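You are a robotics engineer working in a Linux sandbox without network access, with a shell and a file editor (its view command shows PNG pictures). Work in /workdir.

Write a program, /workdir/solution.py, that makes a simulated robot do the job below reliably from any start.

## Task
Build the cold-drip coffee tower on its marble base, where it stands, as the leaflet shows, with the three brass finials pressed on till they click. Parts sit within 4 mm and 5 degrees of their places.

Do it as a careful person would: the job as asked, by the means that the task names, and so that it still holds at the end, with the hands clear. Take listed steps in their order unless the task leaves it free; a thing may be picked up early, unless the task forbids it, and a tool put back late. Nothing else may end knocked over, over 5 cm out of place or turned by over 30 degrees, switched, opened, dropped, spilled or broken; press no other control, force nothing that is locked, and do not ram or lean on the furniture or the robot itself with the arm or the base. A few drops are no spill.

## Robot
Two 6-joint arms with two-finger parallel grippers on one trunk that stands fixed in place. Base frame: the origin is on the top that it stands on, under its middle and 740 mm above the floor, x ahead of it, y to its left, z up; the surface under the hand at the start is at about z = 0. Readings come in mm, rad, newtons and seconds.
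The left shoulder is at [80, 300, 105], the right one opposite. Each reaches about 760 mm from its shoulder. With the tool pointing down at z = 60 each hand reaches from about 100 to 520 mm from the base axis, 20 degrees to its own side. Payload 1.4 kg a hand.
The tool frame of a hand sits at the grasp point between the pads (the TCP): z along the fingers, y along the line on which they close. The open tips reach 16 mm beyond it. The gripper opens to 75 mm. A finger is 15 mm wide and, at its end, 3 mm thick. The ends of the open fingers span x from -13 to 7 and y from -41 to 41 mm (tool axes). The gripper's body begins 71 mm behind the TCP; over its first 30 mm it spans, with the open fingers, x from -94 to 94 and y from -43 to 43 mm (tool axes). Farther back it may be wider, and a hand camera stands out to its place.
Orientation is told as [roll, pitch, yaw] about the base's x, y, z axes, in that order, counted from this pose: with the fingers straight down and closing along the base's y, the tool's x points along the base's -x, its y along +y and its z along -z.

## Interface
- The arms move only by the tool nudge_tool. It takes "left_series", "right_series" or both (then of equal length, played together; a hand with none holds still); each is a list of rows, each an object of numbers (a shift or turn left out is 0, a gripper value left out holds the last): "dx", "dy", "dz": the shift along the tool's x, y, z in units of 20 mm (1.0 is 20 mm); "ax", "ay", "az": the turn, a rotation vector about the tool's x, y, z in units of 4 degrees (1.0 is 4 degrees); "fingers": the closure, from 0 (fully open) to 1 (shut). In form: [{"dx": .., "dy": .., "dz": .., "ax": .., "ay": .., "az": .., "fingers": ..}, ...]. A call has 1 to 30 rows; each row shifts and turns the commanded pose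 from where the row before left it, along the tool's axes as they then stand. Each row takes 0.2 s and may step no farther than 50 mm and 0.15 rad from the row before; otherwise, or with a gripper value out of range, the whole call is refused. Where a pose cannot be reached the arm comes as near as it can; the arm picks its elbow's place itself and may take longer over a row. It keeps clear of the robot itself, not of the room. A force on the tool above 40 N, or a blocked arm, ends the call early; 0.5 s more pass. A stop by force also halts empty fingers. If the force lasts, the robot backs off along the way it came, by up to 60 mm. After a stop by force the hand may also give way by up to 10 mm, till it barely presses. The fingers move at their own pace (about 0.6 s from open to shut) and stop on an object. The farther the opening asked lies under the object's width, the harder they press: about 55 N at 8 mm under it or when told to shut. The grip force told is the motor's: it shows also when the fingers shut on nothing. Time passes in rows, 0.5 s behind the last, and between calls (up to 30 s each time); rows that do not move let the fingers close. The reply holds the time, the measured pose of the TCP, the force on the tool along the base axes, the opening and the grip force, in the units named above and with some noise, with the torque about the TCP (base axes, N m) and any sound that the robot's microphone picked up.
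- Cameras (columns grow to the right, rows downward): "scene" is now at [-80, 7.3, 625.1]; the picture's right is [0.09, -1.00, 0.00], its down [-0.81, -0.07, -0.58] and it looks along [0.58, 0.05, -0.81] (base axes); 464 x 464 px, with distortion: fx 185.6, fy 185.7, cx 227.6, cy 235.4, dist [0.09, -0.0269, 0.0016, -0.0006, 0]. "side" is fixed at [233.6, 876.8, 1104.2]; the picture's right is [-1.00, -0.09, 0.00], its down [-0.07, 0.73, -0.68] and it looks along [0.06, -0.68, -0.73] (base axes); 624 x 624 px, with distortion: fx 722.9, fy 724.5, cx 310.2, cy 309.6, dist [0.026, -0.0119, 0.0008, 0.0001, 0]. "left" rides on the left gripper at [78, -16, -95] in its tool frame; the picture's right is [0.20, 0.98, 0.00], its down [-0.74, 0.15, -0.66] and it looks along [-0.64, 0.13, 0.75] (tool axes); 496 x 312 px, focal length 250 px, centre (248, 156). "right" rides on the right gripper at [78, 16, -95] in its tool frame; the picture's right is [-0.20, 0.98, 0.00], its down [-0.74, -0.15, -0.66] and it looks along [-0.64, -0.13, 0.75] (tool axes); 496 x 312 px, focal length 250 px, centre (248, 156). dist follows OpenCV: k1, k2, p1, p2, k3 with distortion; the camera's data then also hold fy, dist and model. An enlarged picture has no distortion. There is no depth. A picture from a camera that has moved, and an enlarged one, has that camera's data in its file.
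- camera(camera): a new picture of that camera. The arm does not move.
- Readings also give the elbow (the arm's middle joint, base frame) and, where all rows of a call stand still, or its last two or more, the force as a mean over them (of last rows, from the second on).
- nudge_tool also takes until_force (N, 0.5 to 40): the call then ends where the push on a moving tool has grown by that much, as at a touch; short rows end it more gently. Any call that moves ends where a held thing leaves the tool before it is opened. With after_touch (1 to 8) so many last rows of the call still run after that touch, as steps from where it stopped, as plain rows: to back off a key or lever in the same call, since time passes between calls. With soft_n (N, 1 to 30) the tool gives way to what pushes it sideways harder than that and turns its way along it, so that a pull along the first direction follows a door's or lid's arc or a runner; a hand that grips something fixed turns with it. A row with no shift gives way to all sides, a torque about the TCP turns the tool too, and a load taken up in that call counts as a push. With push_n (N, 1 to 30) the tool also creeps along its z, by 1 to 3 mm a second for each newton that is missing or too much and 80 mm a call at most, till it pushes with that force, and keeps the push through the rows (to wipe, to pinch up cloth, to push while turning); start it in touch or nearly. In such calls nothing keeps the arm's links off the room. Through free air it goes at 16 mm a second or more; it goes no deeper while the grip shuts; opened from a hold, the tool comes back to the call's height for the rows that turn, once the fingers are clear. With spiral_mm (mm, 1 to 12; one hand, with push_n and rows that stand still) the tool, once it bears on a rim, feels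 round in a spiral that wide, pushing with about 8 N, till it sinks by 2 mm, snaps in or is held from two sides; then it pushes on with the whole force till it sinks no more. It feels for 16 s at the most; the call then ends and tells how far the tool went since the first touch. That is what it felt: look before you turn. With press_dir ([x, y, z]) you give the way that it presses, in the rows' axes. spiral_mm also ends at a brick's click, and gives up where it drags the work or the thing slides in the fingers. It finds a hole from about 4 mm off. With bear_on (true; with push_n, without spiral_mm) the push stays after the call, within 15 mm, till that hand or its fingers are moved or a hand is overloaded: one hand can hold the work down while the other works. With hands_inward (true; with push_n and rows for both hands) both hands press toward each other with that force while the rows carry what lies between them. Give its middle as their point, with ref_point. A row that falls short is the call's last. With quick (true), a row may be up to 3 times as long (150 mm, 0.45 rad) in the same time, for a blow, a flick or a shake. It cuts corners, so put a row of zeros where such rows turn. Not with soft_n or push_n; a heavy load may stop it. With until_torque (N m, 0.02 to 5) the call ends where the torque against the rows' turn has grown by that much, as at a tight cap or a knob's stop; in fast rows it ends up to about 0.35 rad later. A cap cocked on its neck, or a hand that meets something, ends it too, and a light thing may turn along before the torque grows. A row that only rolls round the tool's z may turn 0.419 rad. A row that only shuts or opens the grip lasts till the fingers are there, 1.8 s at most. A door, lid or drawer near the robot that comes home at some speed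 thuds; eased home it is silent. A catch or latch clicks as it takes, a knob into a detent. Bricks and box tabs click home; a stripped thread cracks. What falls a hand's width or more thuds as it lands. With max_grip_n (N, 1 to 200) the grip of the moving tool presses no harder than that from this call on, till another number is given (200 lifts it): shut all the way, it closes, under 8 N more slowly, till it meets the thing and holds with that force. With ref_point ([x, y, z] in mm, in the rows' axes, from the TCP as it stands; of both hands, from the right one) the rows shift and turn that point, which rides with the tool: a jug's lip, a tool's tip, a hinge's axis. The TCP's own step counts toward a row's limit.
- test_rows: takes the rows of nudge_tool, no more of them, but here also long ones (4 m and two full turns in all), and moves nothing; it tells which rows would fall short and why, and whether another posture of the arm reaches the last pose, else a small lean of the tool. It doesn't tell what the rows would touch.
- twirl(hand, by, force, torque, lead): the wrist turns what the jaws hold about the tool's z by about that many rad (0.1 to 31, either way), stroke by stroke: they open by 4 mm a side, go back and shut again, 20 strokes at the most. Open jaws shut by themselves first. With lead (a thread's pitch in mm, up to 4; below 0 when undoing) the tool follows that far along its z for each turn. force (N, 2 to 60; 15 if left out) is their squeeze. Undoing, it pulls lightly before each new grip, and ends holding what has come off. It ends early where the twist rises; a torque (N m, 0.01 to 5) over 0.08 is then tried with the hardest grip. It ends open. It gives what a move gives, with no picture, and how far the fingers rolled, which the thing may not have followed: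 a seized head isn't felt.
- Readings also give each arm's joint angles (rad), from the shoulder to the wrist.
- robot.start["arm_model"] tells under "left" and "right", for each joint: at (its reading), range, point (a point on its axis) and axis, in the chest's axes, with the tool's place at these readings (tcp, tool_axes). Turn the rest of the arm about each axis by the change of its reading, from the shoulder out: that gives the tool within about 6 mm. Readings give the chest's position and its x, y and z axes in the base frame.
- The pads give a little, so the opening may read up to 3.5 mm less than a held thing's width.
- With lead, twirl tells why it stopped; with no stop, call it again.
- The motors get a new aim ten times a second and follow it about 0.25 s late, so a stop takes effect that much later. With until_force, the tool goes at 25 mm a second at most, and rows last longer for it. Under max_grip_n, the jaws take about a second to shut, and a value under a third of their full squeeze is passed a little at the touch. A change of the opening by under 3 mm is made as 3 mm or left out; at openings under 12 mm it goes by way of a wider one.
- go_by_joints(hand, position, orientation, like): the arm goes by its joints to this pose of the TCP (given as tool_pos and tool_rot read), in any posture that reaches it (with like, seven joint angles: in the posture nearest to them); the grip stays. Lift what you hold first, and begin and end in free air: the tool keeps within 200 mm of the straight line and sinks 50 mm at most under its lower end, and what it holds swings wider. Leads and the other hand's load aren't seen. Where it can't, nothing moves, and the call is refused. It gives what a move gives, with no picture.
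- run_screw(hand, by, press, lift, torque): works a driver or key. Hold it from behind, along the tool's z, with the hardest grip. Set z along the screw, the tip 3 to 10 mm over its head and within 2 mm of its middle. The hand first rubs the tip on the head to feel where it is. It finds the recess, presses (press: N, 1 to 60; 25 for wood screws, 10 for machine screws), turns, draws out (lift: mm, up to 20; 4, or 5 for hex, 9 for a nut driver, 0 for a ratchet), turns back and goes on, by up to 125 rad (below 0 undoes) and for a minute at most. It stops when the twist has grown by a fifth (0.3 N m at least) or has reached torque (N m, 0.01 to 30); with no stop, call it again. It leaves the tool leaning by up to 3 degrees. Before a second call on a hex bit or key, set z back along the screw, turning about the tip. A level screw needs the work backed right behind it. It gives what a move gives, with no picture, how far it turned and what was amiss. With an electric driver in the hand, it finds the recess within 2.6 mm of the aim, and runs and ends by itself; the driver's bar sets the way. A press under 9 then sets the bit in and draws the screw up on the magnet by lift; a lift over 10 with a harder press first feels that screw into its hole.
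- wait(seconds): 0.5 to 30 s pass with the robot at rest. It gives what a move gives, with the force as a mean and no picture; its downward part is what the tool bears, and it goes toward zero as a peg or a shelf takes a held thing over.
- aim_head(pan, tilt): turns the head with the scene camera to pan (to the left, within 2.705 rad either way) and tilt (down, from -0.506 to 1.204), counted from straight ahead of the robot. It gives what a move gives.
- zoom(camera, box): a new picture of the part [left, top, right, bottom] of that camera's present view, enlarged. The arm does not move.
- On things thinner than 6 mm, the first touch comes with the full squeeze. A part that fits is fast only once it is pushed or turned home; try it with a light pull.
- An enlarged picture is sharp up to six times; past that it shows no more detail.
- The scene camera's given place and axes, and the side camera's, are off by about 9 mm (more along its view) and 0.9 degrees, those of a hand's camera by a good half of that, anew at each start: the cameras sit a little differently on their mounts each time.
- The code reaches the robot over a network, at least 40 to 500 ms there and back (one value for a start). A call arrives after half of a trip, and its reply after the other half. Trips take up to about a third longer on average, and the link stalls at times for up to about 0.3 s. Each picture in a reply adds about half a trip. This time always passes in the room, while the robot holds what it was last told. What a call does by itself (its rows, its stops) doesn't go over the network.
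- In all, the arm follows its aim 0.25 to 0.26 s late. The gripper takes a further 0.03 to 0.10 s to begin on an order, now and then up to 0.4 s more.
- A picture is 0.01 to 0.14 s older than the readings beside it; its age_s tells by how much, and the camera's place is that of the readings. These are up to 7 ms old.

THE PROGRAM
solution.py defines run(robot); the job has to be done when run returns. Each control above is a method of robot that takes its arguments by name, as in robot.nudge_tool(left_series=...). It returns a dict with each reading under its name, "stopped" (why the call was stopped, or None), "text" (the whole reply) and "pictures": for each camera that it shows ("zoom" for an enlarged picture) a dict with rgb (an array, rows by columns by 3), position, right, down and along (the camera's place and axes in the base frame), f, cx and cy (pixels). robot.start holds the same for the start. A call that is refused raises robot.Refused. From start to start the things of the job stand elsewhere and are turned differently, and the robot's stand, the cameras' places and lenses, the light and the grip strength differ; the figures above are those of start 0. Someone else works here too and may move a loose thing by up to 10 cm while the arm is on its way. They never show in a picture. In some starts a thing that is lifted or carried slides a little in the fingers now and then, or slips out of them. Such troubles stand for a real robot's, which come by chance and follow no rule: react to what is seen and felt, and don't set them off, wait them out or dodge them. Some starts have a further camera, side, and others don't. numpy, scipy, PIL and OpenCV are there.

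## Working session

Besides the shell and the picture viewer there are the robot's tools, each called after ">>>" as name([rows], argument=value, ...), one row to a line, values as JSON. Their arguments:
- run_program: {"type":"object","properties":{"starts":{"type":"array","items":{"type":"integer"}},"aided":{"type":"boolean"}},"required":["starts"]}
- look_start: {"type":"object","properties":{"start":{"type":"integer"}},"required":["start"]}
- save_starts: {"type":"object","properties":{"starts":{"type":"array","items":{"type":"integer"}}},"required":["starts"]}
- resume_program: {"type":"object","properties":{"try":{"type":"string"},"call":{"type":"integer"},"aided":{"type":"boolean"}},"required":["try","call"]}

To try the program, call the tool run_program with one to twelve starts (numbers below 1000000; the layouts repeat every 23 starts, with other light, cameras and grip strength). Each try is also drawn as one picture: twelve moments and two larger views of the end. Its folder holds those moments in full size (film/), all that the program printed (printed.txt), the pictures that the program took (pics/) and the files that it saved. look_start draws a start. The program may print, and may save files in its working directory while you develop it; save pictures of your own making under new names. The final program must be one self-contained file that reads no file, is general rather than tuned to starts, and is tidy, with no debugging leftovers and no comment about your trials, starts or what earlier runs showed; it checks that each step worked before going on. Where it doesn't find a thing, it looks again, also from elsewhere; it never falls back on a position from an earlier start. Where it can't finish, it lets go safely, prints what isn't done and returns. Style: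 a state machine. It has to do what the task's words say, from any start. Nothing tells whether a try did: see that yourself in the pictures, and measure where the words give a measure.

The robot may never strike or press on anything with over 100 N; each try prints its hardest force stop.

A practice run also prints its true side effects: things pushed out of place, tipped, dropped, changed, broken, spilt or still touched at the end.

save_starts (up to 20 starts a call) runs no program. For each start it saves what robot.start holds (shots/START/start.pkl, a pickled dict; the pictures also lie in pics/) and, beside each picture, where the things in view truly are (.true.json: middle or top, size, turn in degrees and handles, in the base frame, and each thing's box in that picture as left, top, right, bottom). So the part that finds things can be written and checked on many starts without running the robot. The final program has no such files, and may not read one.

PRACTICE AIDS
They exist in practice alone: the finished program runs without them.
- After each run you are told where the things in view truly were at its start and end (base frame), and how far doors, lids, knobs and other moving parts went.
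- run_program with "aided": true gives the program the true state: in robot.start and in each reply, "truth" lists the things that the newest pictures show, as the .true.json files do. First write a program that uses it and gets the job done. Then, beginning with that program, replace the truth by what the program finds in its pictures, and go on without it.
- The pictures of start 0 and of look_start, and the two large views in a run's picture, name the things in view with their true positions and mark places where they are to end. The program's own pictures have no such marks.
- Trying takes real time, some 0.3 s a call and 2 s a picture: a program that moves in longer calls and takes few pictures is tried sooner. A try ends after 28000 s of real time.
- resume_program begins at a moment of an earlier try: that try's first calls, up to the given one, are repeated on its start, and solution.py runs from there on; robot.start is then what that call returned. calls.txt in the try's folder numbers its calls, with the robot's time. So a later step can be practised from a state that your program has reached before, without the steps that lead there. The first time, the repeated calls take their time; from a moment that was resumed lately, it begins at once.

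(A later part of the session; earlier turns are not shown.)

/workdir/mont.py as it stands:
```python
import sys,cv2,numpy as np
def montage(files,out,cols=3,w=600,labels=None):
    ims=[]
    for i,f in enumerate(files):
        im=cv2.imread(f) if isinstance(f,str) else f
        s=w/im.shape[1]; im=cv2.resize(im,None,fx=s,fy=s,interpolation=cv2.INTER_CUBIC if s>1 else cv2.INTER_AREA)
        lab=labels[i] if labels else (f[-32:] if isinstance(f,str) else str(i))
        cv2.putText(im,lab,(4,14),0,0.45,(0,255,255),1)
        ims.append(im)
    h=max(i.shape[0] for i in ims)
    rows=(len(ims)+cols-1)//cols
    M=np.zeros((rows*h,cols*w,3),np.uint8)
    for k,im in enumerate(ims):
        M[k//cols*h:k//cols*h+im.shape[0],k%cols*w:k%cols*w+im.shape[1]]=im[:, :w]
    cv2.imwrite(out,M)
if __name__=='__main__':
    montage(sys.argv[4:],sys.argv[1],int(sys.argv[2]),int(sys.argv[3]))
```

>>> run_program(starts=[47,49,50,51,52,53,54,55,58,61,66,90])

```text
start 47: the program ran to its end; ended at 1509 s after 792 calls; force stops 0; side effects: none; picture: runs/021_start47/film.png
truly, at the start (base frame, mm): long post middle [308.0, 92.0, 79.0], turned -90.0 degrees; short post middle [308.0, -192.0, 71.0], turned -90.0 degrees; long post middle [362.0, 92.0, 79.0], turned -90.0 degrees; short post middle [362.0, -192.0, 71.0], turned -90.0 degrees; long post middle [416.0, 92.0, 79.0], turned -90.0 degrees; short post middle [416.0, -192.0, 71.0], turned -90.0 degrees; round shelf middle [360.0, 222.0, 25.0], turned -90.0 degrees; round shelf middle [360.0, -322.0, 25.0], turned -90.0 degrees; carafe middle [501.0, 97.0, 54.0], turned -80.0 degrees; brew cup middle [508.0, 205.0, 59.0], turned -90.0 degrees; water tank middle [508.0, -210.0, 68.0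], turned -90.0 degrees; filter disc middle [513.0, 329.0, 30.0], turned 81.0 degrees; drip screen middle [508.0, -388.0, 19.0], turned -90.0 degrees; tank lid middle [636.0, -363.0, 17.0], turned 141.0 degrees; brass finial middle [226.0, 83.0, 11.0], turned -128.0 degrees; brass finial middle [252.0, -66.0, 11.0], turned 20.0 degrees
truly, at the end (base frame, mm): long post middle [492.0, -50.0, 99.0], turned -119.0 degrees; short post middle [492.0, -49.0, 221.0], turned -75.0 degrees; long post middle [399.0, -103.0, 99.0], turned -89.0 degrees; short post middle [399.0, 4.0, 221.0], turned -75.0 degrees; long post middle [399.0, 4.0, 99.0], turned -123.0 degrees; short post middle [400.0, -103.0, 221.0], turned -75.0 degrees; round shelf middle [430.0, -49.0, 268.0], turned -90.0 degrees; round shelf middle [430.0, -50.0, 153.0], turned -90.0 degrees; carafe middle [431.0, -49.0, 74.0], turned -124.0 degrees; brew cup middle [429.0, -49.0, 171.0], turned -125.0 degrees; water tank middle [430.0, -48.0, 295.0], turned -73.0 degrees; filter disc middle [430.0, -50.0, 186.0], turned 7.0 degrees; drip screen middle [430.0, -48.0, 222.0], turned 0.0 degrees; tank lid middle [429.0, -48.0, 359.0], turned -174.0 degrees; brass finial middle [399.0, 4.0, 286.0], turned 170.0 degrees; brass finial middle [400.0, -103.0, 286.0], turned 166.0 degrees
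The tower is built.

start 49: the program ran to its end; ended at 1838 s after 978 calls; force stops 0; side effects: none; picture: runs/021_start49/film.png
truly, at the start (base frame, mm): long post middle [308.0, 142.0, 79.0], turned -90.0 degrees; short post middle [308.0, -142.0, 71.0], turned -90.0 degrees; long post middle [362.0, 142.0, 79.0], turned -90.0 degrees; short post middle [362.0, -142.0, 71.0], turned -90.0 degrees; long post middle [416.0, 142.0, 79.0], turned -90.0 degrees; short post middle [416.0, -142.0, 71.0], turned -90.0 degrees; round shelf middle [360.0, 272.0, 25.0], turned -90.0 degrees; round shelf middle [360.0, -272.0, 25.0], turned -90.0 degrees; carafe middle [486.0, 168.0, 54.0], turned -180.0 degrees; brew cup middle [504.0, 334.0, 53.0], turned 17.0 degrees; water tank middle [508.0, -160.0, 68.0], turned -90.0 degrees; filter disc middle [572.0, 52.0, 29.0], turned -91.0 degrees; drip screen middle [486.0, -333.0, 19.0], turned -85.0 degrees; tank lid middle [532.0, -243.0, 25.0], turned 109.0 degrees; brass finial middle [242.0, 67.0, 11.0], turned 179.0 degrees; brass finial middle [236.0, 131.0, 11.0], turned -71.0 degrees
truly, at the end (base frame, mm): long post middle [492.0, 0.0, 99.0], turned -90.0 degrees; short post middle [492.0, 0.0, 221.0], turned -60.0 degrees; long post middle [399.0, -54.0, 99.0], turned -89.0 degrees; short post middle [399.0, 54.0, 221.0], turned -90.0 degrees; long post middle [399.0, 54.0, 99.0], turned -124.0 degrees; short post middle [399.0, -54.0, 221.0], turned -60.0 degrees; round shelf middle [430.0, 0.0, 153.0], turned -90.0 degrees; round shelf middle [429.0, 0.0, 268.0], turned -90.0 degrees; carafe middle [431.0, -2.0, 74.0], turned -150.0 degrees; brew cup middle [431.0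, 0.0, 171.0], turned -32.0 degrees; water tank middle [429.0, 0.0, 295.0], turned -60.0 degrees; filter disc middle [431.0, 0.0, 186.0], turned -104.0 degrees; drip screen middle [431.0, 0.0, 222.0], turned 21.0 degrees; tank lid middle [428.0, -1.0, 359.0], turned 155.0 degrees; brass finial middle [492.0, 0.0, 286.0], turned -106.0 degrees; brass finial middle [399.0, -54.0, 286.0], turned -138.0 degrees
upper shelf: the right arm was stopped on its way
upper shelf: the part has slipped out of the fingers
finial 3: the right arm was stopped on its way
finial 3: the part has slipped out of the fingers
The tower is built.

start 50: the program ran to its end; ended at 1605 s after 841 calls; force stops 0; side effects: none; picture: runs/021_start50/film.png
truly, at the start (base frame, mm): long post middle [258.0, 242.0, 79.0], turned -90.0 degrees; short post middle [258.0, -42.0, 71.0], turned -90.0 degrees; long post middle [324.0, 234.0, 79.0], turned -89.0 degrees; short post middle [312.0, -42.0, 71.0], turned -90.0 degrees; long post middle [366.0, 242.0, 79.0], turned -90.0 degrees; short post middle [366.0, -42.0, 71.0], turned -90.0 degrees; round shelf middle [310.0, 372.0, 25.0], turned -90.0 degrees; round shelf middle [310.0, -172.0, 25.0], turned -90.0 degrees; carafe middle [458.0, 260.0, 54.0], turned -90.0 degrees; brew cup middle [458.0, 355.0, 59.0], turned -90.0 degrees; water tank middle [458.0, -60.0, 68.0], turned -90.0 degrees; filter disc middle [480.0, 457.0, 32.0], turned -29.0 degrees; drip screen middle [458.0, -238.0, 19.0], turned -90.0 degrees; tank lid middle [480.0, -143.0, 25.0], turned 24.0 degrees; brass finial middle [206.0, 270.0, 11.0], turned 10.0 degrees; brass finial middle [183.0, 115.0, 11.0], turned -55.0 degrees
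truly, at the end (base frame, mm): long post middle [349.0, 47.0, 99.0], turned -164.0 degrees; short post middle [443.0, 100.0, 221.0], turned -75.0 degrees; long post middle [442.0, 100.0, 99.0], turned -103.0 degrees; short post middle [350.0, 154.0, 221.0], turned -90.0 degrees; long post middle [349.0, 154.0, 99.0], turned -121.0 degrees; short post middle [349.0, 47.0, 221.0], turned -58.0 degrees; round shelf middle [380.0, 100.0, 153.0], turned -90.0 degrees; round shelf middle [380.0, 100.0, 268.0], turned -90.0 degrees; carafe middle [379.0, 101.0, 74.0], turned -90.0 degrees; brew cup middle [381.0, 101.0, 171.0], turned -136.0 degrees; water tank middle [380.0, 101.0, 295.0], turned -59.0 degrees; drip screen middle [381.0, 100.0, 222.0], turned 15.0 degrees; tank lid middle [379.0, 101.0, 359.0], turned 10.0 degrees; brass finial middle [349.0, 47.0, 286.0], turned -140.0 degrees; brass finial middle [350.0, 154.0, 286.0], turned -165.0 degrees; brass finial middle [443.0, 100.0, 286.0], turned 106.0 degrees
The tower is built.

start 51: the program ran to its end; ended at 1475 s after 787 calls; force stops 0; side effects: none; picture: runs/021_start51/film.png
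truly, at the start (base frame, mm): long post middle [308.0, 142.0, 79.0], turned -90.0 degrees; short post middle [308.0, -142.0, 71.0], turned -90.0 degrees; long post middle [362.0, 142.0, 79.0], turned -90.0 degrees; short post middle [362.0, -142.0, 71.0], turned -90.0 degrees; long post middle [416.0, 142.0, 79.0], turned -90.0 degrees; short post middle [416.0, -142.0, 71.0], turned -90.0 degrees; round shelf middle [360.0, 272.0, 25.0], turned -90.0 degrees; round shelf middle [360.0, -272.0, 25.0], turned -90.0 degrees; carafe middle [508.0, 160.0, 54.0], turned -90.0 degrees; brew cup middle [508.0, 255.0, 59.0], turned -90.0 degrees; water tank middle [508.0, -160.0, 68.0], turned -90.0 degrees; filter disc middle [568.0, 378.0, 29.0], turned -139.0 degrees; drip screen middle [508.0, -338.0, 19.0], turned -90.0 degrees; tank lid middle [535.0, -248.0, 25.0], turned -159.0 degrees; brass finial middle [241.0, 85.0, 11.0], turned 52.0 degrees; brass finial middle [265.0, 3.0, 11.0], turned 169.0 degrees
truly, at the end (base frame, mm): long post middle [492.0, 0.0, 99.0], turned -89.0 degrees; short post middle [492.0, 0.0, 221.0], turned -75.0 degrees; long post middle [399.0, -54.0, 99.0], turned -90.0 degrees; short post middle [399.0, 53.0, 221.0], turned -90.0 degrees; long post middle [399.0, 54.0, 99.0], turned -121.0 degrees; short post middle [399.0, -55.0, 221.0], turned -59.0 degrees; round shelf middle [430.0, -1.0, 268.0], turned -90.0 degrees; round shelf middle [430.0, 0.0, 153.0], turned -90.0 degrees; carafe middle [430.0, -2.0, 74.0], turned -61.0 degrees; brew cup middle [430.0, -1.0, 171.0], turned -132.0 degrees; water tank middle [430.0, 0.0, 295.0], turned -77.0 degrees; filter disc middle [429.0, -1.0, 186.0], turned 160.0 degrees;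 drip screen middle [430.0, 0.0, 222.0], turned 0.0 degrees; tank lid middle [430.0, 0.0, 359.0], turned -99.0 degrees; brass finial middle [399.0, 53.0, 286.0], turned 115.0 degrees; brass finial middle [399.0, -55.0, 286.0], turned -153.0 degrees
The tower is built.

start 52: the program ran to its end; ended at 1917 s after 1054 calls; force stops 0; side effects: none; picture: runs/021_start52/film.png
truly, at the start (base frame, mm): long post middle [308.0, 142.0, 79.0], turned -90.0 degrees; short post middle [308.0, -142.0, 71.0], turned -90.0 degrees; long post middle [362.0, 142.0, 79.0], turned -90.0 degrees; short post middle [362.0, -142.0, 71.0], turned -90.0 degrees; long post middle [416.0, 142.0, 79.0], turned -90.0 degrees; short post middle [416.0, -142.0, 71.0], turned -90.0 degrees; round shelf middle [360.0, 272.0, 25.0], turned -90.0 degrees; round shelf middle [357.0, -273.0, 25.0], turned -91.0 degrees; carafe middle [508.0, 160.0, 54.0], turned -90.0 degrees; brew cup middle [508.0, 255.0, 59.0], turned -90.0 degrees; water tank middle [479.0, -265.0, 36.0], turned -16.0 degrees; filter disc middle [504.0, 365.0, 32.0], turned 6.0 degrees; drip screen middle [508.0, -338.0, 19.0], turned -90.0 degrees; tank lid middle [574.0, -236.0, 21.0], turned 169.0 degrees; brass finial middle [301.0, 56.0, 21.0], turned 90.0 degrees; brass finial middle [250.0, 24.0, 11.0], turned 39.0 degrees
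truly, at the end (base frame, mm): long post middle [492.0, 0.0, 99.0], turned -90.0 degrees; short post middle [493.0, 0.0, 221.0], turned -74.0 degrees; long post middle [399.0, -54.0, 99.0], turned -89.0 degrees; short post middle [398.0, 54.0, 221.0], turned -89.0 degrees; long post middle [399.0, 54.0, 99.0], turned -119.0 degrees; short post middle [399.0, -54.0, 221.0], turned -75.0 degrees; round shelf middle [430.0, 0.0, 268.0], turned -90.0 degrees; round shelf middle [430.0, 0.0, 153.0], turned -90.0 degrees; carafe middle [430.0, -1.0, 74.0], turned -60.0 degrees; brew cup middle [429.0, 1.0, 171.0], turned -140.0 degrees; water tank middle [434.0, 178.0, 37.0], turned 179.0 degrees; filter disc middle [428.0, 1.0, 186.0], turned -24.0 degrees; drip screen middle [430.0, 1.0, 222.0], turned 0.0 degrees; tank lid middle [430.0, 1.0, 289.0], turned 140.0 degrees; brass finial middle [398.0, 54.0, 286.0], turned 105.0 degrees; brass finial middle [399.0, -54.0, 286.0], turned 162.0 degrees
lid: what is to bear the part is not as it was
lid: what is to bear the part is not as it was
lid: what is to bear the part is not as it was
lid: what is to bear the part is not as it was
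lid: what is to bear the part is not as it was
lid: the part is not where it was
Not done: lid

start 53: the program ran to its end; ended at 1665 s after 904 calls; force stops 0; side effects: none; picture: runs/021_start53/film.png
truly, at the start (base frame, mm): long post middle [308.0, 142.0, 79.0], turned -90.0 degrees; short post middle [308.0, -142.0, 71.0], turned -90.0 degrees; long post middle [362.0, 142.0, 79.0], turned -90.0 degrees; short post middle [362.0, -142.0, 71.0], turned -90.0 degrees; long post middle [416.0, 142.0, 79.0], turned -90.0 degrees; short post middle [416.0, -142.0, 71.0], turned -90.0 degrees; round shelf middle [360.0, 272.0, 25.0], turned -90.0 degrees; round shelf middle [360.0, -272.0, 25.0], turned -90.0 degrees; carafe middle [508.0, 160.0, 54.0], turned -90.0 degrees; brew cup middle [564.0, 65.0, 45.0], turned 171.0 degrees; water tank middle [508.0, -160.0, 68.0], turned -90.0 degrees; filter disc middle [552.0, 342.0, 32.0], turned -60.0 degrees; drip screen middle [508.0, -338.0, 19.0], turned -90.0 degrees; tank lid middle [494.0, -253.0, 25.0], turned 25.0 degrees; brass finial middle [224.0, 183.0, 11.0], turned -13.0 degrees; brass finial middle [239.0, 2.0, 11.0], turned -175.0 degrees
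truly, at the end (base frame, mm): long post middle [492.0, 0.0, 99.0], turned -89.0 degrees; short post middle [492.0, 0.0, 221.0], turned -75.0 degrees; long post middle [399.0, -53.0, 99.0], turned -150.0 degrees; short post middle [399.0, 54.0, 221.0], turned -90.0 degrees; long post middle [399.0, 54.0, 99.0], turned -118.0 degrees; short post middle [399.0, -53.0, 221.0], turned -60.0 degrees; round shelf middle [430.0, 0.0, 153.0], turned -90.0 degrees; round shelf middle [430.0, 0.0, 268.0], turned -90.0 degrees; carafe middle [430.0, 0.0, 74.0], turned -61.0 degrees; brew cup middle [431.0, -1.0, 171.0], turned -168.0 degrees; water tank middle [432.0, 1.0, 295.0], turned -60.0 degrees; drip screen middle [431.0, -1.0, 222.0], turned 15.0 degrees; tank lid middle [431.0, 1.0, 359.0], turned 56.0 degrees; brass finial middle [399.0, -53.0, 286.0], turned -101.0 degrees; brass finial middle [399.0, 54.0, 286.0], turned 179.0 degrees; brass finial middle [493.0, 0.0, 286.0], turned 114.0 degrees
long post 2: the part does not go into its place
upper shelf: the right hand was stopped
upper shelf: the part has slipped out of the fingers
upper shelf: the right arm was stopped on its way
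upper shelf: the part has slipped out of the fingers
finial 1: the right arm was stopped on its way
finial 1: the part has slipped out of the fingers
The tower is built.

start 54: the program ran to its end; ended at 1479 s after 816 calls; force stops 0; side effects: none; picture: runs/021_start54/film.png
truly, at the start (base frame, mm): long post middle [308.0, 92.0, 79.0], turned -90.0 degrees; short post middle [308.0, -192.0, 71.0], turned -90.0 degrees; long post middle [362.0, 92.0, 79.0], turned -90.0 degrees; short post middle [362.0, -192.0, 71.0], turned -90.0 degrees; long post middle [416.0, 92.0, 79.0], turned -90.0 degrees; short post middle [416.0, -192.0, 71.0], turned -90.0 degrees; round shelf middle [360.0, 222.0, 25.0], turned -90.0 degrees; round shelf middle [360.0, -322.0, 25.0], turned -90.0 degrees; carafe middle [508.0, 110.0, 54.0], turned -90.0 degrees; brew cup middle [508.0, 205.0, 59.0], turned -90.0 degrees; water tank middle [508.0, -210.0, 68.0], turned -90.0 degrees; filter disc middle [488.0, 317.0, 32.0], turned 42.0 degrees; drip screen middle [508.0, -388.0, 19.0], turned -90.0 degrees; tank lid middle [541.0, -303.0, 25.0], turned 143.0 degrees; brass finial middle [187.0, 88.0, 11.0], turned 132.0 degrees; brass finial middle [253.0, 69.0, 11.0], turned -165.0 degrees
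truly, at the end (base frame, mm): long post middle [492.0, -50.0, 99.0], turned -104.0 degrees; short post middle [492.0, -49.0, 221.0], turned -76.0 degrees; long post middle [399.0, -104.0, 99.0], turned -149.0 degrees; short post middle [399.0, 4.0, 221.0], turned -99.0 degrees; long post middle [399.0, 4.0, 99.0], turned -121.0 degrees; short post middle [399.0, -104.0, 221.0], turned -74.0 degrees; round shelf middle [430.0, -50.0, 268.0], turned -90.0 degrees; round shelf middle [430.0, -50.0, 153.0], turned -90.0 degrees; carafe middle [430.0, -52.0, 74.0], turned -60.0 degrees; brew cup middle [429.0, -50.0, 171.0], turned -128.0 degrees; water tank middle [431.0, -50.0, 295.0], turned -72.0 degrees; filter disc middle [429.0, -50.0, 186.0], turned 12.0 degrees; drip screen middle [428.0, -50.0, 222.0], turned 0.0 degrees; tank lid middle [430.0, -50.0, 359.0], turned -172.0 degrees; brass finial middle [492.0, -49.0, 286.0], turned 103.0 degrees; brass finial middle [399.0, -104.0, 286.0], turned -121.0 degrees
The tower is built.

start 55: the program ran to its end; ended at 2032 s after 945 calls; force stops 0; side effects: none; picture: runs/021_start55/film.png
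truly, at the start (base frame, mm): long post middle [253.0, 230.0, 79.0], turned -91.0 degrees; short post middle [258.0, -42.0, 71.0], turned -90.0 degrees; long post middle [324.0, 234.0, 79.0], turned -89.0 degrees; short post middle [312.0, -42.0, 71.0], turned -90.0 degrees; long post middle [366.0, 242.0, 79.0], turned -90.0 degrees; short post middle [366.0, -42.0, 71.0], turned -90.0 degrees; round shelf middle [310.0, 372.0, 25.0], turned -90.0 degrees; round shelf middle [310.0, -172.0, 25.0], turned -90.0 degrees; carafe middle [458.0, 260.0, 54.0], turned -90.0 degrees; brew cup middle [458.0, 355.0, 59.0], turned -90.0 degrees; water tank middle [458.0, -60.0, 68.0], turned -90.0 degrees; filter disc middle [459.0, 479.0, 30.0], turned -96.0 degrees; drip screen middle [571.0, -182.0, 11.0], turned -23.0 degrees; tank lid middle [461.0, -229.0, 25.0], turned -9.0 degrees; brass finial middle [139.0, 282.0, 11.0], turned -65.0 degrees; brass finial middle [192.0, 231.0, 11.0], turned 38.0 degrees
truly, at the end (base frame, mm): long post middle [442.0, 101.0, 99.0], turned -121.0 degrees; short post middle [441.0, 101.0, 221.0], turned -75.0 degrees; long post middle [349.0, 47.0, 99.0], turned -104.0 degrees; short post middle [349.0, 154.0, 221.0], turned -74.0 degrees; long post middle [349.0, 154.0, 99.0], turned -104.0 degrees; short post middle [349.0, 47.0, 221.0], turned -75.0 degrees; round shelf middle [379.0, 101.0, 268.0], turned -90.0 degrees; round shelf middle [380.0, 100.0, 153.0], turned -90.0 degrees; carafe middle [380.0, 101.0, 74.0], turned -120.0 degrees; brew cup middle [381.0, 100.0, 171.0], turned -134.0 degrees; water tank middle [458.0, -60.0, 68.0], turned -90.0 degrees; filter disc middle [381.0, 100.0, 186.0], turned -151.0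 degrees; drip screen middle [381.0, 101.0, 222.0], turned 18.0 degrees; tank lid middle [461.0, -229.0, 25.0], turned -9.0 degrees; brass finial middle [139.0, 282.0, 11.0], turned -65.0 degrees; brass finial middle [349.0, 154.0, 286.0], turned -117.0 degrees
carafe: the left arm was stopped on its way
carafe: the part has slipped out of the fingers
long post 2: the part does not go into its place
long post 2: the part does not go into its place
drip screen: the right arm was stopped on its way
drip screen: the part has slipped out of the fingers
finial 2: the left hand was stopped
finial 2: the left arm was stopped on its way
finial 2: the part has slipped out of the fingers
finial 3: no grasp serves
finial 3: no grasp serves
finial 3: no grasp serves
finial 3: no grasp serves
finial 3: no grasp serves
finial 3: no grasp serves
finial 3: no grasp serves
finial 3: no grasp serves
finial 3: no grasp serves
finial 3: no grasp serves
Not done: finial 3, water tank, lid

start 58: the program ran to its end; ended at 1567 s after 790 calls; force stops 0; side effects: none; picture: runs/021_start58/film.png
truly, at the start (base frame, mm): long post middle [308.0, 142.0, 79.0], turned -90.0 degrees; short post middle [308.0, -142.0, 71.0], turned -90.0 degrees; long post middle [362.0, 142.0, 79.0], turned -90.0 degrees; short post middle [362.0, -142.0, 71.0], turned -90.0 degrees; long post middle [416.0, 142.0, 79.0], turned -90.0 degrees; short post middle [416.0, -142.0, 71.0], turned -90.0 degrees; round shelf middle [360.0, 272.0, 25.0], turned -90.0 degrees; round shelf middle [360.0, -272.0, 25.0], turned -90.0 degrees; carafe middle [508.0, 160.0, 54.0], turned -90.0 degrees; brew cup middle [508.0, 255.0, 59.0], turned -90.0 degrees; water tank middle [508.0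, -160.0, 68.0], turned -90.0 degrees; filter disc middle [538.0, 334.0, 32.0], turned -123.0 degrees; drip screen middle [508.0, -338.0, 19.0], turned -90.0 degrees; tank lid middle [634.0, -235.0, 17.0], turned 174.0 degrees; brass finial middle [236.0, 44.0, 11.0], turned -99.0 degrees; brass finial middle [243.0, 95.0, 11.0], turned 133.0 degrees
truly, at the end (base frame, mm): long post middle [492.0, 0.0, 99.0], turned -105.0 degrees; short post middle [492.0, 0.0, 221.0], turned -77.0 degrees; long post middle [399.0, -54.0, 99.0], turned -89.0 degrees; short post middle [399.0, 53.0, 221.0], turned -89.0 degrees; long post middle [399.0, 54.0, 99.0], turned -120.0 degrees; short post middle [400.0, -53.0, 221.0], turned -76.0 degrees; round shelf middle [431.0, 0.0, 268.0], turned -90.0 degrees; round shelf middle [430.0, 0.0, 153.0], turned -90.0 degrees; carafe middle [431.0, -2.0, 74.0], turned -63.0 degrees; brew cup middle [431.0, -1.0, 171.0], turned -121.0 degrees; water tank middle [432.0, 0.0, 295.0], turned -58.0 degrees; filter disc middle [430.0, -1.0, 186.0], turned -169.0 degrees; drip screen middle [431.0, 0.0, 222.0], turned 15.0 degrees; tank lid middle [431.0, 0.0, 359.0], turned -141.0 degrees; brass finial middle [492.0, 0.0, 286.0], turned -101.0 degrees; brass finial middle [400.0, -53.0, 286.0], turned 180.0 degrees
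The tower is built.

start 61: the program ran to its end; ended at 1382 s after 802 calls; force stops 0; side effects: none; picture: runs/021_start61/film.png
truly, at the start (base frame, mm): long post middle [308.0, 192.0, 79.0], turned -90.0 degrees; short post middle [308.0, -92.0, 71.0], turned -90.0 degrees; long post middle [362.0, 192.0, 79.0], turned -90.0 degrees; short post middle [362.0, -92.0, 71.0], turned -90.0 degrees; long post middle [416.0, 192.0, 79.0], turned -90.0 degrees; short post middle [416.0, -92.0, 71.0], turned -90.0 degrees; round shelf middle [360.0, 322.0, 25.0], turned -90.0 degrees; round shelf middle [360.0, -222.0, 25.0], turned -90.0 degrees; carafe middle [512.0, 192.0, 54.0], turned 165.0 degrees; brew cup middle [508.0, 305.0, 59.0], turned -90.0 degrees; water tank middle [508.0, -110.0, 68.0], turned -90.0 degrees; filter disc middle [530.0, 417.0, 32.0], turned -163.0 degrees; drip screen middle [489.0, -282.0, 19.0], turned 10.0 degrees; tank lid middle [550.0, -195.0, 25.0], turned -105.0 degrees; brass finial middle [231.0, 278.0, 11.0], turned 129.0 degrees; brass finial middle [267.0, 165.0, 13.0], turned 135.0 degrees
truly, at the end (base frame, mm): long post middle [492.0, 50.0, 99.0], turned -104.0 degrees; short post middle [492.0, 50.0, 221.0], turned -89.0 degrees; long post middle [399.0, -4.0, 99.0], turned -91.0 degrees; short post middle [400.0, 103.0, 221.0], turned -89.0 degrees; long post middle [399.0, 104.0, 99.0], turned -92.0 degrees; short post middle [400.0, -4.0, 221.0], turned -60.0 degrees; round shelf middle [430.0, 50.0, 153.0], turned -91.0 degrees; round shelf middle [431.0, 50.0, 268.0], turned -90.0 degrees; carafe middle [429.0, 49.0, 74.0], turned -165.0 degrees; brew cup middle [430.0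, 51.0, 171.0], turned -126.0 degrees; water tank middle [432.0, 51.0, 295.0], turned -57.0 degrees; filter disc middle [431.0, 50.0, 186.0], turned 152.0 degrees; drip screen middle [430.0, 51.0, 222.0], turned 115.0 degrees; tank lid middle [431.0, 50.0, 359.0], turned -104.0 degrees; brass finial middle [492.0, 50.0, 286.0], turned 103.0 degrees; brass finial middle [400.0, -4.0, 286.0], turned -102.0 degrees
The tower is built.

start 66: the program ran to its end; ended at 1395 s after 783 calls; force stops 0; side effects: none; picture: runs/021_start66/film.png
truly, at the start (base frame, mm): long post middle [308.0, 142.0, 79.0], turned -90.0 degrees; short post middle [308.0, -142.0, 71.0], turned -90.0 degrees; long post middle [362.0, 142.0, 79.0], turned -90.0 degrees; short post middle [362.0, -142.0, 71.0], turned -90.0 degrees; long post middle [416.0, 142.0, 79.0], turned -90.0 degrees; short post middle [416.0, -142.0, 71.0], turned -90.0 degrees; round shelf middle [360.0, 272.0, 25.0], turned -90.0 degrees; round shelf middle [360.0, -272.0, 25.0], turned -90.0 degrees; carafe middle [508.0, 160.0, 54.0], turned -90.0 degrees; brew cup middle [508.0, 255.0, 59.0], turned -90.0 degrees; water tank middle [508.0, -160.0, 68.0], turned -90.0 degrees; filter disc middle [534.0, 339.0, 32.0], turned 171.0 degrees; drip screen middle [508.0, -338.0, 19.0], turned -90.0 degrees; tank lid middle [575.0, -255.0, 21.0], turned 167.0 degrees; brass finial middle [209.0, 143.0, 11.0], turned 96.0 degrees; brass finial middle [192.0, 80.0, 11.0], turned 162.0 degrees
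truly, at the end (base frame, mm): long post middle [492.0, 0.0, 99.0], turned -90.0 degrees; short post middle [493.0, 0.0, 221.0], turned -77.0 degrees; long post middle [399.0, -53.0, 99.0], turned -89.0 degrees; short post middle [399.0, 54.0, 221.0], turned -92.0 degrees; long post middle [399.0, 54.0, 99.0], turned -106.0 degrees; short post middle [400.0, -53.0, 221.0], turned -59.0 degrees; round shelf middle [430.0, 0.0, 153.0], turned -90.0 degrees; round shelf middle [430.0, 1.0, 268.0], turned -90.0 degrees; carafe middle [429.0, -1.0, 74.0], turned -59.0 degrees; brew cup middle [430.0, -1.0, 171.0], turned -122.0 degrees; water tank middle [431.0, 1.0, 295.0], turned -62.0 degrees; drip screen middle [431.0, 0.0, 222.0], turned 15.0 degrees; tank lid middle [431.0, 2.0, 359.0], turned -147.0 degrees; brass finial middle [493.0, 0.0, 286.0], turned 103.0 degrees; brass finial middle [399.0, 54.0, 286.0], turned -58.0 degrees; brass finial middle [400.0, -53.0, 286.0], turned -179.0 degrees
The tower is built.

start 90: the program ran to its end; ended at 1590 s after 800 calls; force stops 0; side effects: none; picture: runs/021_start90/film.png
truly, at the start (base frame, mm): long post middle [258.0, 242.0, 79.0], turned -90.0 degrees; short post middle [258.0, -42.0, 71.0], turned -90.0 degrees; long post middle [324.0, 234.0, 79.0], turned -89.0 degrees; short post middle [312.0, -42.0, 71.0], turned -90.0 degrees; long post middle [366.0, 242.0, 79.0], turned -90.0 degrees; short post middle [366.0, -42.0, 71.0], turned -90.0 degrees; round shelf middle [310.0, 372.0, 25.0], turned -90.0 degrees; round shelf middle [310.0, -172.0, 25.0], turned -90.0 degrees; carafe middle [458.0, 260.0, 54.0], turned -90.0 degrees; brew cup middle [511.0, 394.0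, 45.0], turned -155.0 degrees; water tank middle [458.0, -60.0, 68.0], turned -90.0 degrees; filter disc middle [498.0, 486.0, 29.0], turned -147.0 degrees; drip screen middle [458.0, -238.0, 19.0], turned -90.0 degrees; tank lid middle [457.0, -149.0, 25.0], turned -90.0 degrees; brass finial middle [200.0, 225.0, 11.0], turned 30.0 degrees; brass finial middle [240.0, 124.0, 19.0], turned -41.0 degrees
truly, at the end (base frame, mm): long post middle [349.0, 47.0, 99.0], turned -136.0 degrees; short post middle [442.0, 101.0, 221.0], turned -75.0 degrees; long post middle [442.0, 100.0, 99.0], turned -103.0 degrees; short post middle [350.0, 154.0, 221.0], turned -106.0 degrees; long post middle [349.0, 153.0, 99.0], turned -107.0 degrees; short post middle [349.0, 47.0, 221.0], turned -62.0 degrees; round shelf middle [380.0, 100.0, 268.0], turned -90.0 degrees; round shelf middle [380.0, 100.0, 153.0], turned -90.0 degrees; carafe middle [381.0, 99.0, 74.0], turned -60.0 degrees; brew cup middle [381.0, 99.0, 171.0], turned 144.0 degrees; water tank middle [380.0, 101.0, 295.0], turned -60.0 degrees; filter disc middle [382.0, 99.0, 186.0], turned 153.0 degrees; drip screen middle [380.0, 100.0, 222.0], turned 15.0 degrees; tank lid middle [380.0, 101.0, 359.0], turned -90.0 degrees; brass finial middle [349.0, 47.0, 286.0], turned -153.0 degrees; brass finial middle [442.0, 101.0, 286.0], turned 140.0 degrees
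finial 2: the left hand was stopped
finial 3: the left hand was stopped
finial 3: the left arm was stopped on its way
The tower is built.
```

```bash
cd /workdir; n=$(grep -n "^water tank" runs/021_start52/log.txt | head -1 | cut -d: -f1); sed -n "$n,\$p" runs/021_start52/log.txt | grep -v "steer" | cut -c1-190 | head -110
```

```text
water tank right cost 1.5 slant 80 from [ 464. -302.   35.] [ 0.28  0.96 -0.01] rest False
[REACH] t=1318 cpu=369 call=753
   WIDE water tank 0.53 0.64 [-13.7   5.7  -0.6] [-0.4  0.1 -7. ]
   v214 r lock 0.48 water:0.64 lid:0.73
[GRASP] t=1330 cpu=371 call=757
   v215 r lock 0.63 water:0.63
   gap 56.4 for 56
   v216 r lock None water:0.59
   in hand [-1.   0.1 -0.6] [0.  0.2 0.1] gap 56.4
[CARRY] t=1343 cpu=372 call=767
   v217 r lock 0.85 water:0.56 shelf:0.87
   v218 l lock 0.79 shelf:0.84 water:0.69 short:0.85
   offset [-2.5 -3.1 38.3] [0.6 0.6 0. ] F [-0.36 -0.38 -1.72] doubt 0.68
[SEAT] t=1366 cpu=376 call=775
   v219 r lock 0.85 water:0.57 shelf:0.87
   v220 l lock 0.78 shelf:0.83 water:0.70 short:0.83
   offset [-0.8 -0.8 36.8] [-0.4  0.4 -0.1] F [ 0.1  -0.45 -1.38] doubt 0.56
   aim 28.9 reads [ 0.4 -0.5 27.4] [-0.3  0.2 -0. ] F [ 1.7  0.8 -0.6]
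   aim 15.4 reads [ 0.8  0.4 13.4] [-0.2  0.  -0. ] F [ 1.6  0.7 -0.3]
   aim 1.4 reads [-0.1 -0.6  0.1] [-0.1  0.2  0. ] F [ 0.2  0.  -1.2]
   v221 r lock 0.85 shelf:0.87 water:0.51 short:0.85 short:0.86
   v222 l lock 0.79 shelf:0.85 water:0.77 short:0.85
   offset [-1.3  1.  -1.2] [1.  0.8 0. ] F [ 0.76  0.52 -0.51] doubt 0.76
[RELEASE] t=1378 cpu=380 call=787
[CHECK] t=1384 cpu=380 call=790
   v223 r lock 0.72 shelf:0.86 water:0.71 short:0.87 short:0.87
   v224 l lock 0.75 water:0.82 shelf:0.86 short:0.85
   offset [ 0.8  2.2 -1.6] [-0.2  0.4 -0. ] F [0.21 0.28 0.5 ] doubt 0.33
[CHOOSE] t=1386 cpu=382 call=793
lid right cost 2.4 slant 60 from [ 568. -243.   20.] [ 0.22 -0.    0.98] rest False
[REACH] t=1386 cpu=382 call=793
   v225 r lock 0.78 lid:0.78
[GRASP] t=1406 cpu=384 call=799
   v226 r lock 0.74 lid:0.74
   gap 18.6 for 19.6
   v227 r lock 0.81 lid:0.79
   in hand [ 0.6  0.2 -0.1] [0.1 0.1 0.2] gap 18.6
[CARRY] t=1416 cpu=385 call=808
   v228 r lock 0.3 lid:0.80 water:0.27
   v229 l lock 0.36 lid:0.84 water:0.27 shelf:0.87
   offset [ 4.6  0.8 36.1] [ 1.7 -2.5 -0.6] F [-0.17 -0.5   0.82] doubt 0.73
[SEAT] t=1431 cpu=389 call=814
   v230 r lock 0.32 lid:0.81 water:0.29
   v231 l lock 0.35 lid:0.84 water:0.21 shelf:0.87
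   offset [ 3.7  2.7 35.9] [ 1.8 -2.3  0.1] F [-0.5 -0.7  2. ] doubt 0.72
SETBACK lid what is to bear the part is not as it was
[RECOVER] t=1436 cpu=391 call=819
   v232 r lock 0.18 lid:0.81
[CARRY] t=1442 cpu=392 call=823
   v233 r lock 0.17 lid:0.80 water:0.17
   v234 l lock 0.47 lid:0.81 water:0.38 shelf:0.89
   offset [ 4.2  2.2 30.6] [ 1.  -1.6 -0.2] F [0.61 0.24 1.48] doubt 0.76
[SEAT] t=1458 cpu=395 call=830
   v235 r lock 0.19 lid:0.81 water:0.15
   v236 l lock 0.43 lid:0.80 water:0.37 shelf:0.89
   offset [ 2.1  1.3 30.1] [ 1.5 -1.8 -0.1] F [-0.42 -0.86  1.  ] doubt 0.73
SETBACK lid what is to bear the part is not as it was
[RECOVER] t=1463 cpu=397 call=835
   v237 r lock 0.16 lid:0.81
[CARRY] t=1469 cpu=397 call=839
   v238 r lock 0.2 lid:0.81 water:0.14
   v239 l lock 0.41 lid:0.80 water:0.25 shelf:0.79
   offset [ 3.3  2.5 30.5] [ 1.3 -1.6 -0.1] F [0.43 0.38 1.35] doubt 0.70
[SEAT] t=1484 cpu=400 call=846
   v240 r lock 0.17 lid:0.81 water:0.15
   v241 l lock 0.38 lid:0.82 water:0.19 shelf:0.76
   offset [ 2.   1.1 30. ] [ 1.4 -1.9 -0.1] F [ 0.13 -0.28  2.61] doubt 0.67
SETBACK lid what is to bear the part is not as it was
[RECOVER] t=1490 cpu=402 call=851
   v242 r lock 0.15 lid:0.82
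[CARRY] t=1496 cpu=405 call=855
   !! None {'heard': 'thud'} ['heard: thud']
   v243 r lock 0.77 mat:0.76 lid:0.76
[SEAT] t=1510 cpu=407 call=859
   v244 r lock 0.82 mat:0.80 lid:0.75
   v245 l lock 0.85 mat:0.87
   offset [ 0.2 -0.3  5.8] [-0.1 -0.3 -0. ] F [0.15 0.06 0.1 ] doubt 0.56
   aim -1.6 reads [ 1.1 -0.  -0. ] [ 0.1 -0.2 -0.1] F [ 0.8 -0.1  0.3]
   v246 r lock 0.8 lid:0.74 mat:0.82
   v247 l lock 0.85 mat:0.87
   offset [ 0.8  0.2 -0.2] [ 0.2 -0.5 -0.1] F [ 0.4  -0.04  0.24] doubt 0.64
[RELEASE] t=1520 cpu=409 call=870
[CHECK] t=1525 cpu=409 call=873
   v248 r lock 0.77 lid:0.79 mat:0.76
   v249 l lock 0.85 mat:0.87
   offset [ 0.1 -0.  -0.7] [-0.4  0.7  0. ] F [0.45 0.03 0.12] doubt 0.79
[CHOOSE] t=1526 cpu=410 call=876
lid left cost 2.3 slant 65 from [ 503. -165.   61.] [0.01 0.01 1.  ] rest False
[REACH] t=1526 cpu=411 call=876
   v250 l lock 0.8 lid:0.80 marble:0.80
[GRASP] t=1546 cpu=415 call=882
   v251 l lock 0.79 lid:0.80
   gap 18.9 for 19.6
   v252 l lock 0.81 lid:0.76
   in hand [-0.5 -0.2 -1.3] [-0.   0.5  0.1] gap 18.9
[CARRY] t=1554 cpu=416 call=890
   v253 l lock 0.13 lid:0.77 water:0.14
   v254 r lock 0.38 lid:0.84 water:0.12 shelf:0.89
   offset [-1.1 -1.3 21. ] [-0.1  0.4  0.1] F [-0.08  0.16 -0.23] doubt 0.70
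[SEAT] t=1570 cpu=419 call=897
   v255 l lock 0.36 lid:0.75 water:0.36
   v256 r lock 0.42 lid:0.82 water:0.12 shelf:0.89
   offset [-0.3 -0.8 11.2] [ 0.1  0.2 -0. ] F [ 0.44 -0.68  0.23] doubt 0.67
SETBACK lid what is to bear the part is not as it was
[RECOVER] t=1575 cpu=422 call=902
   v257 l lock 0.15 lid:0.77
[CARRY] t=1582 cpu=423 call=906
   v258 l lock 0.16 lid:0.77 water:0.14
   v259 r lock 0.3 lid:0.84 water:0.23 shelf:0.89
   offset [-0.1 -1.2 20.7] [ 0.   0.4 -0. ] F [-0.07 -0.01 -0.09] doubt 0.82
```

```bash
cd /workdir && python mont.py v/m1.png 3 520 runs/021_start52/v{214,215,216,218,220,222,224,228,229}.jpg
```

```text
(no output)
```

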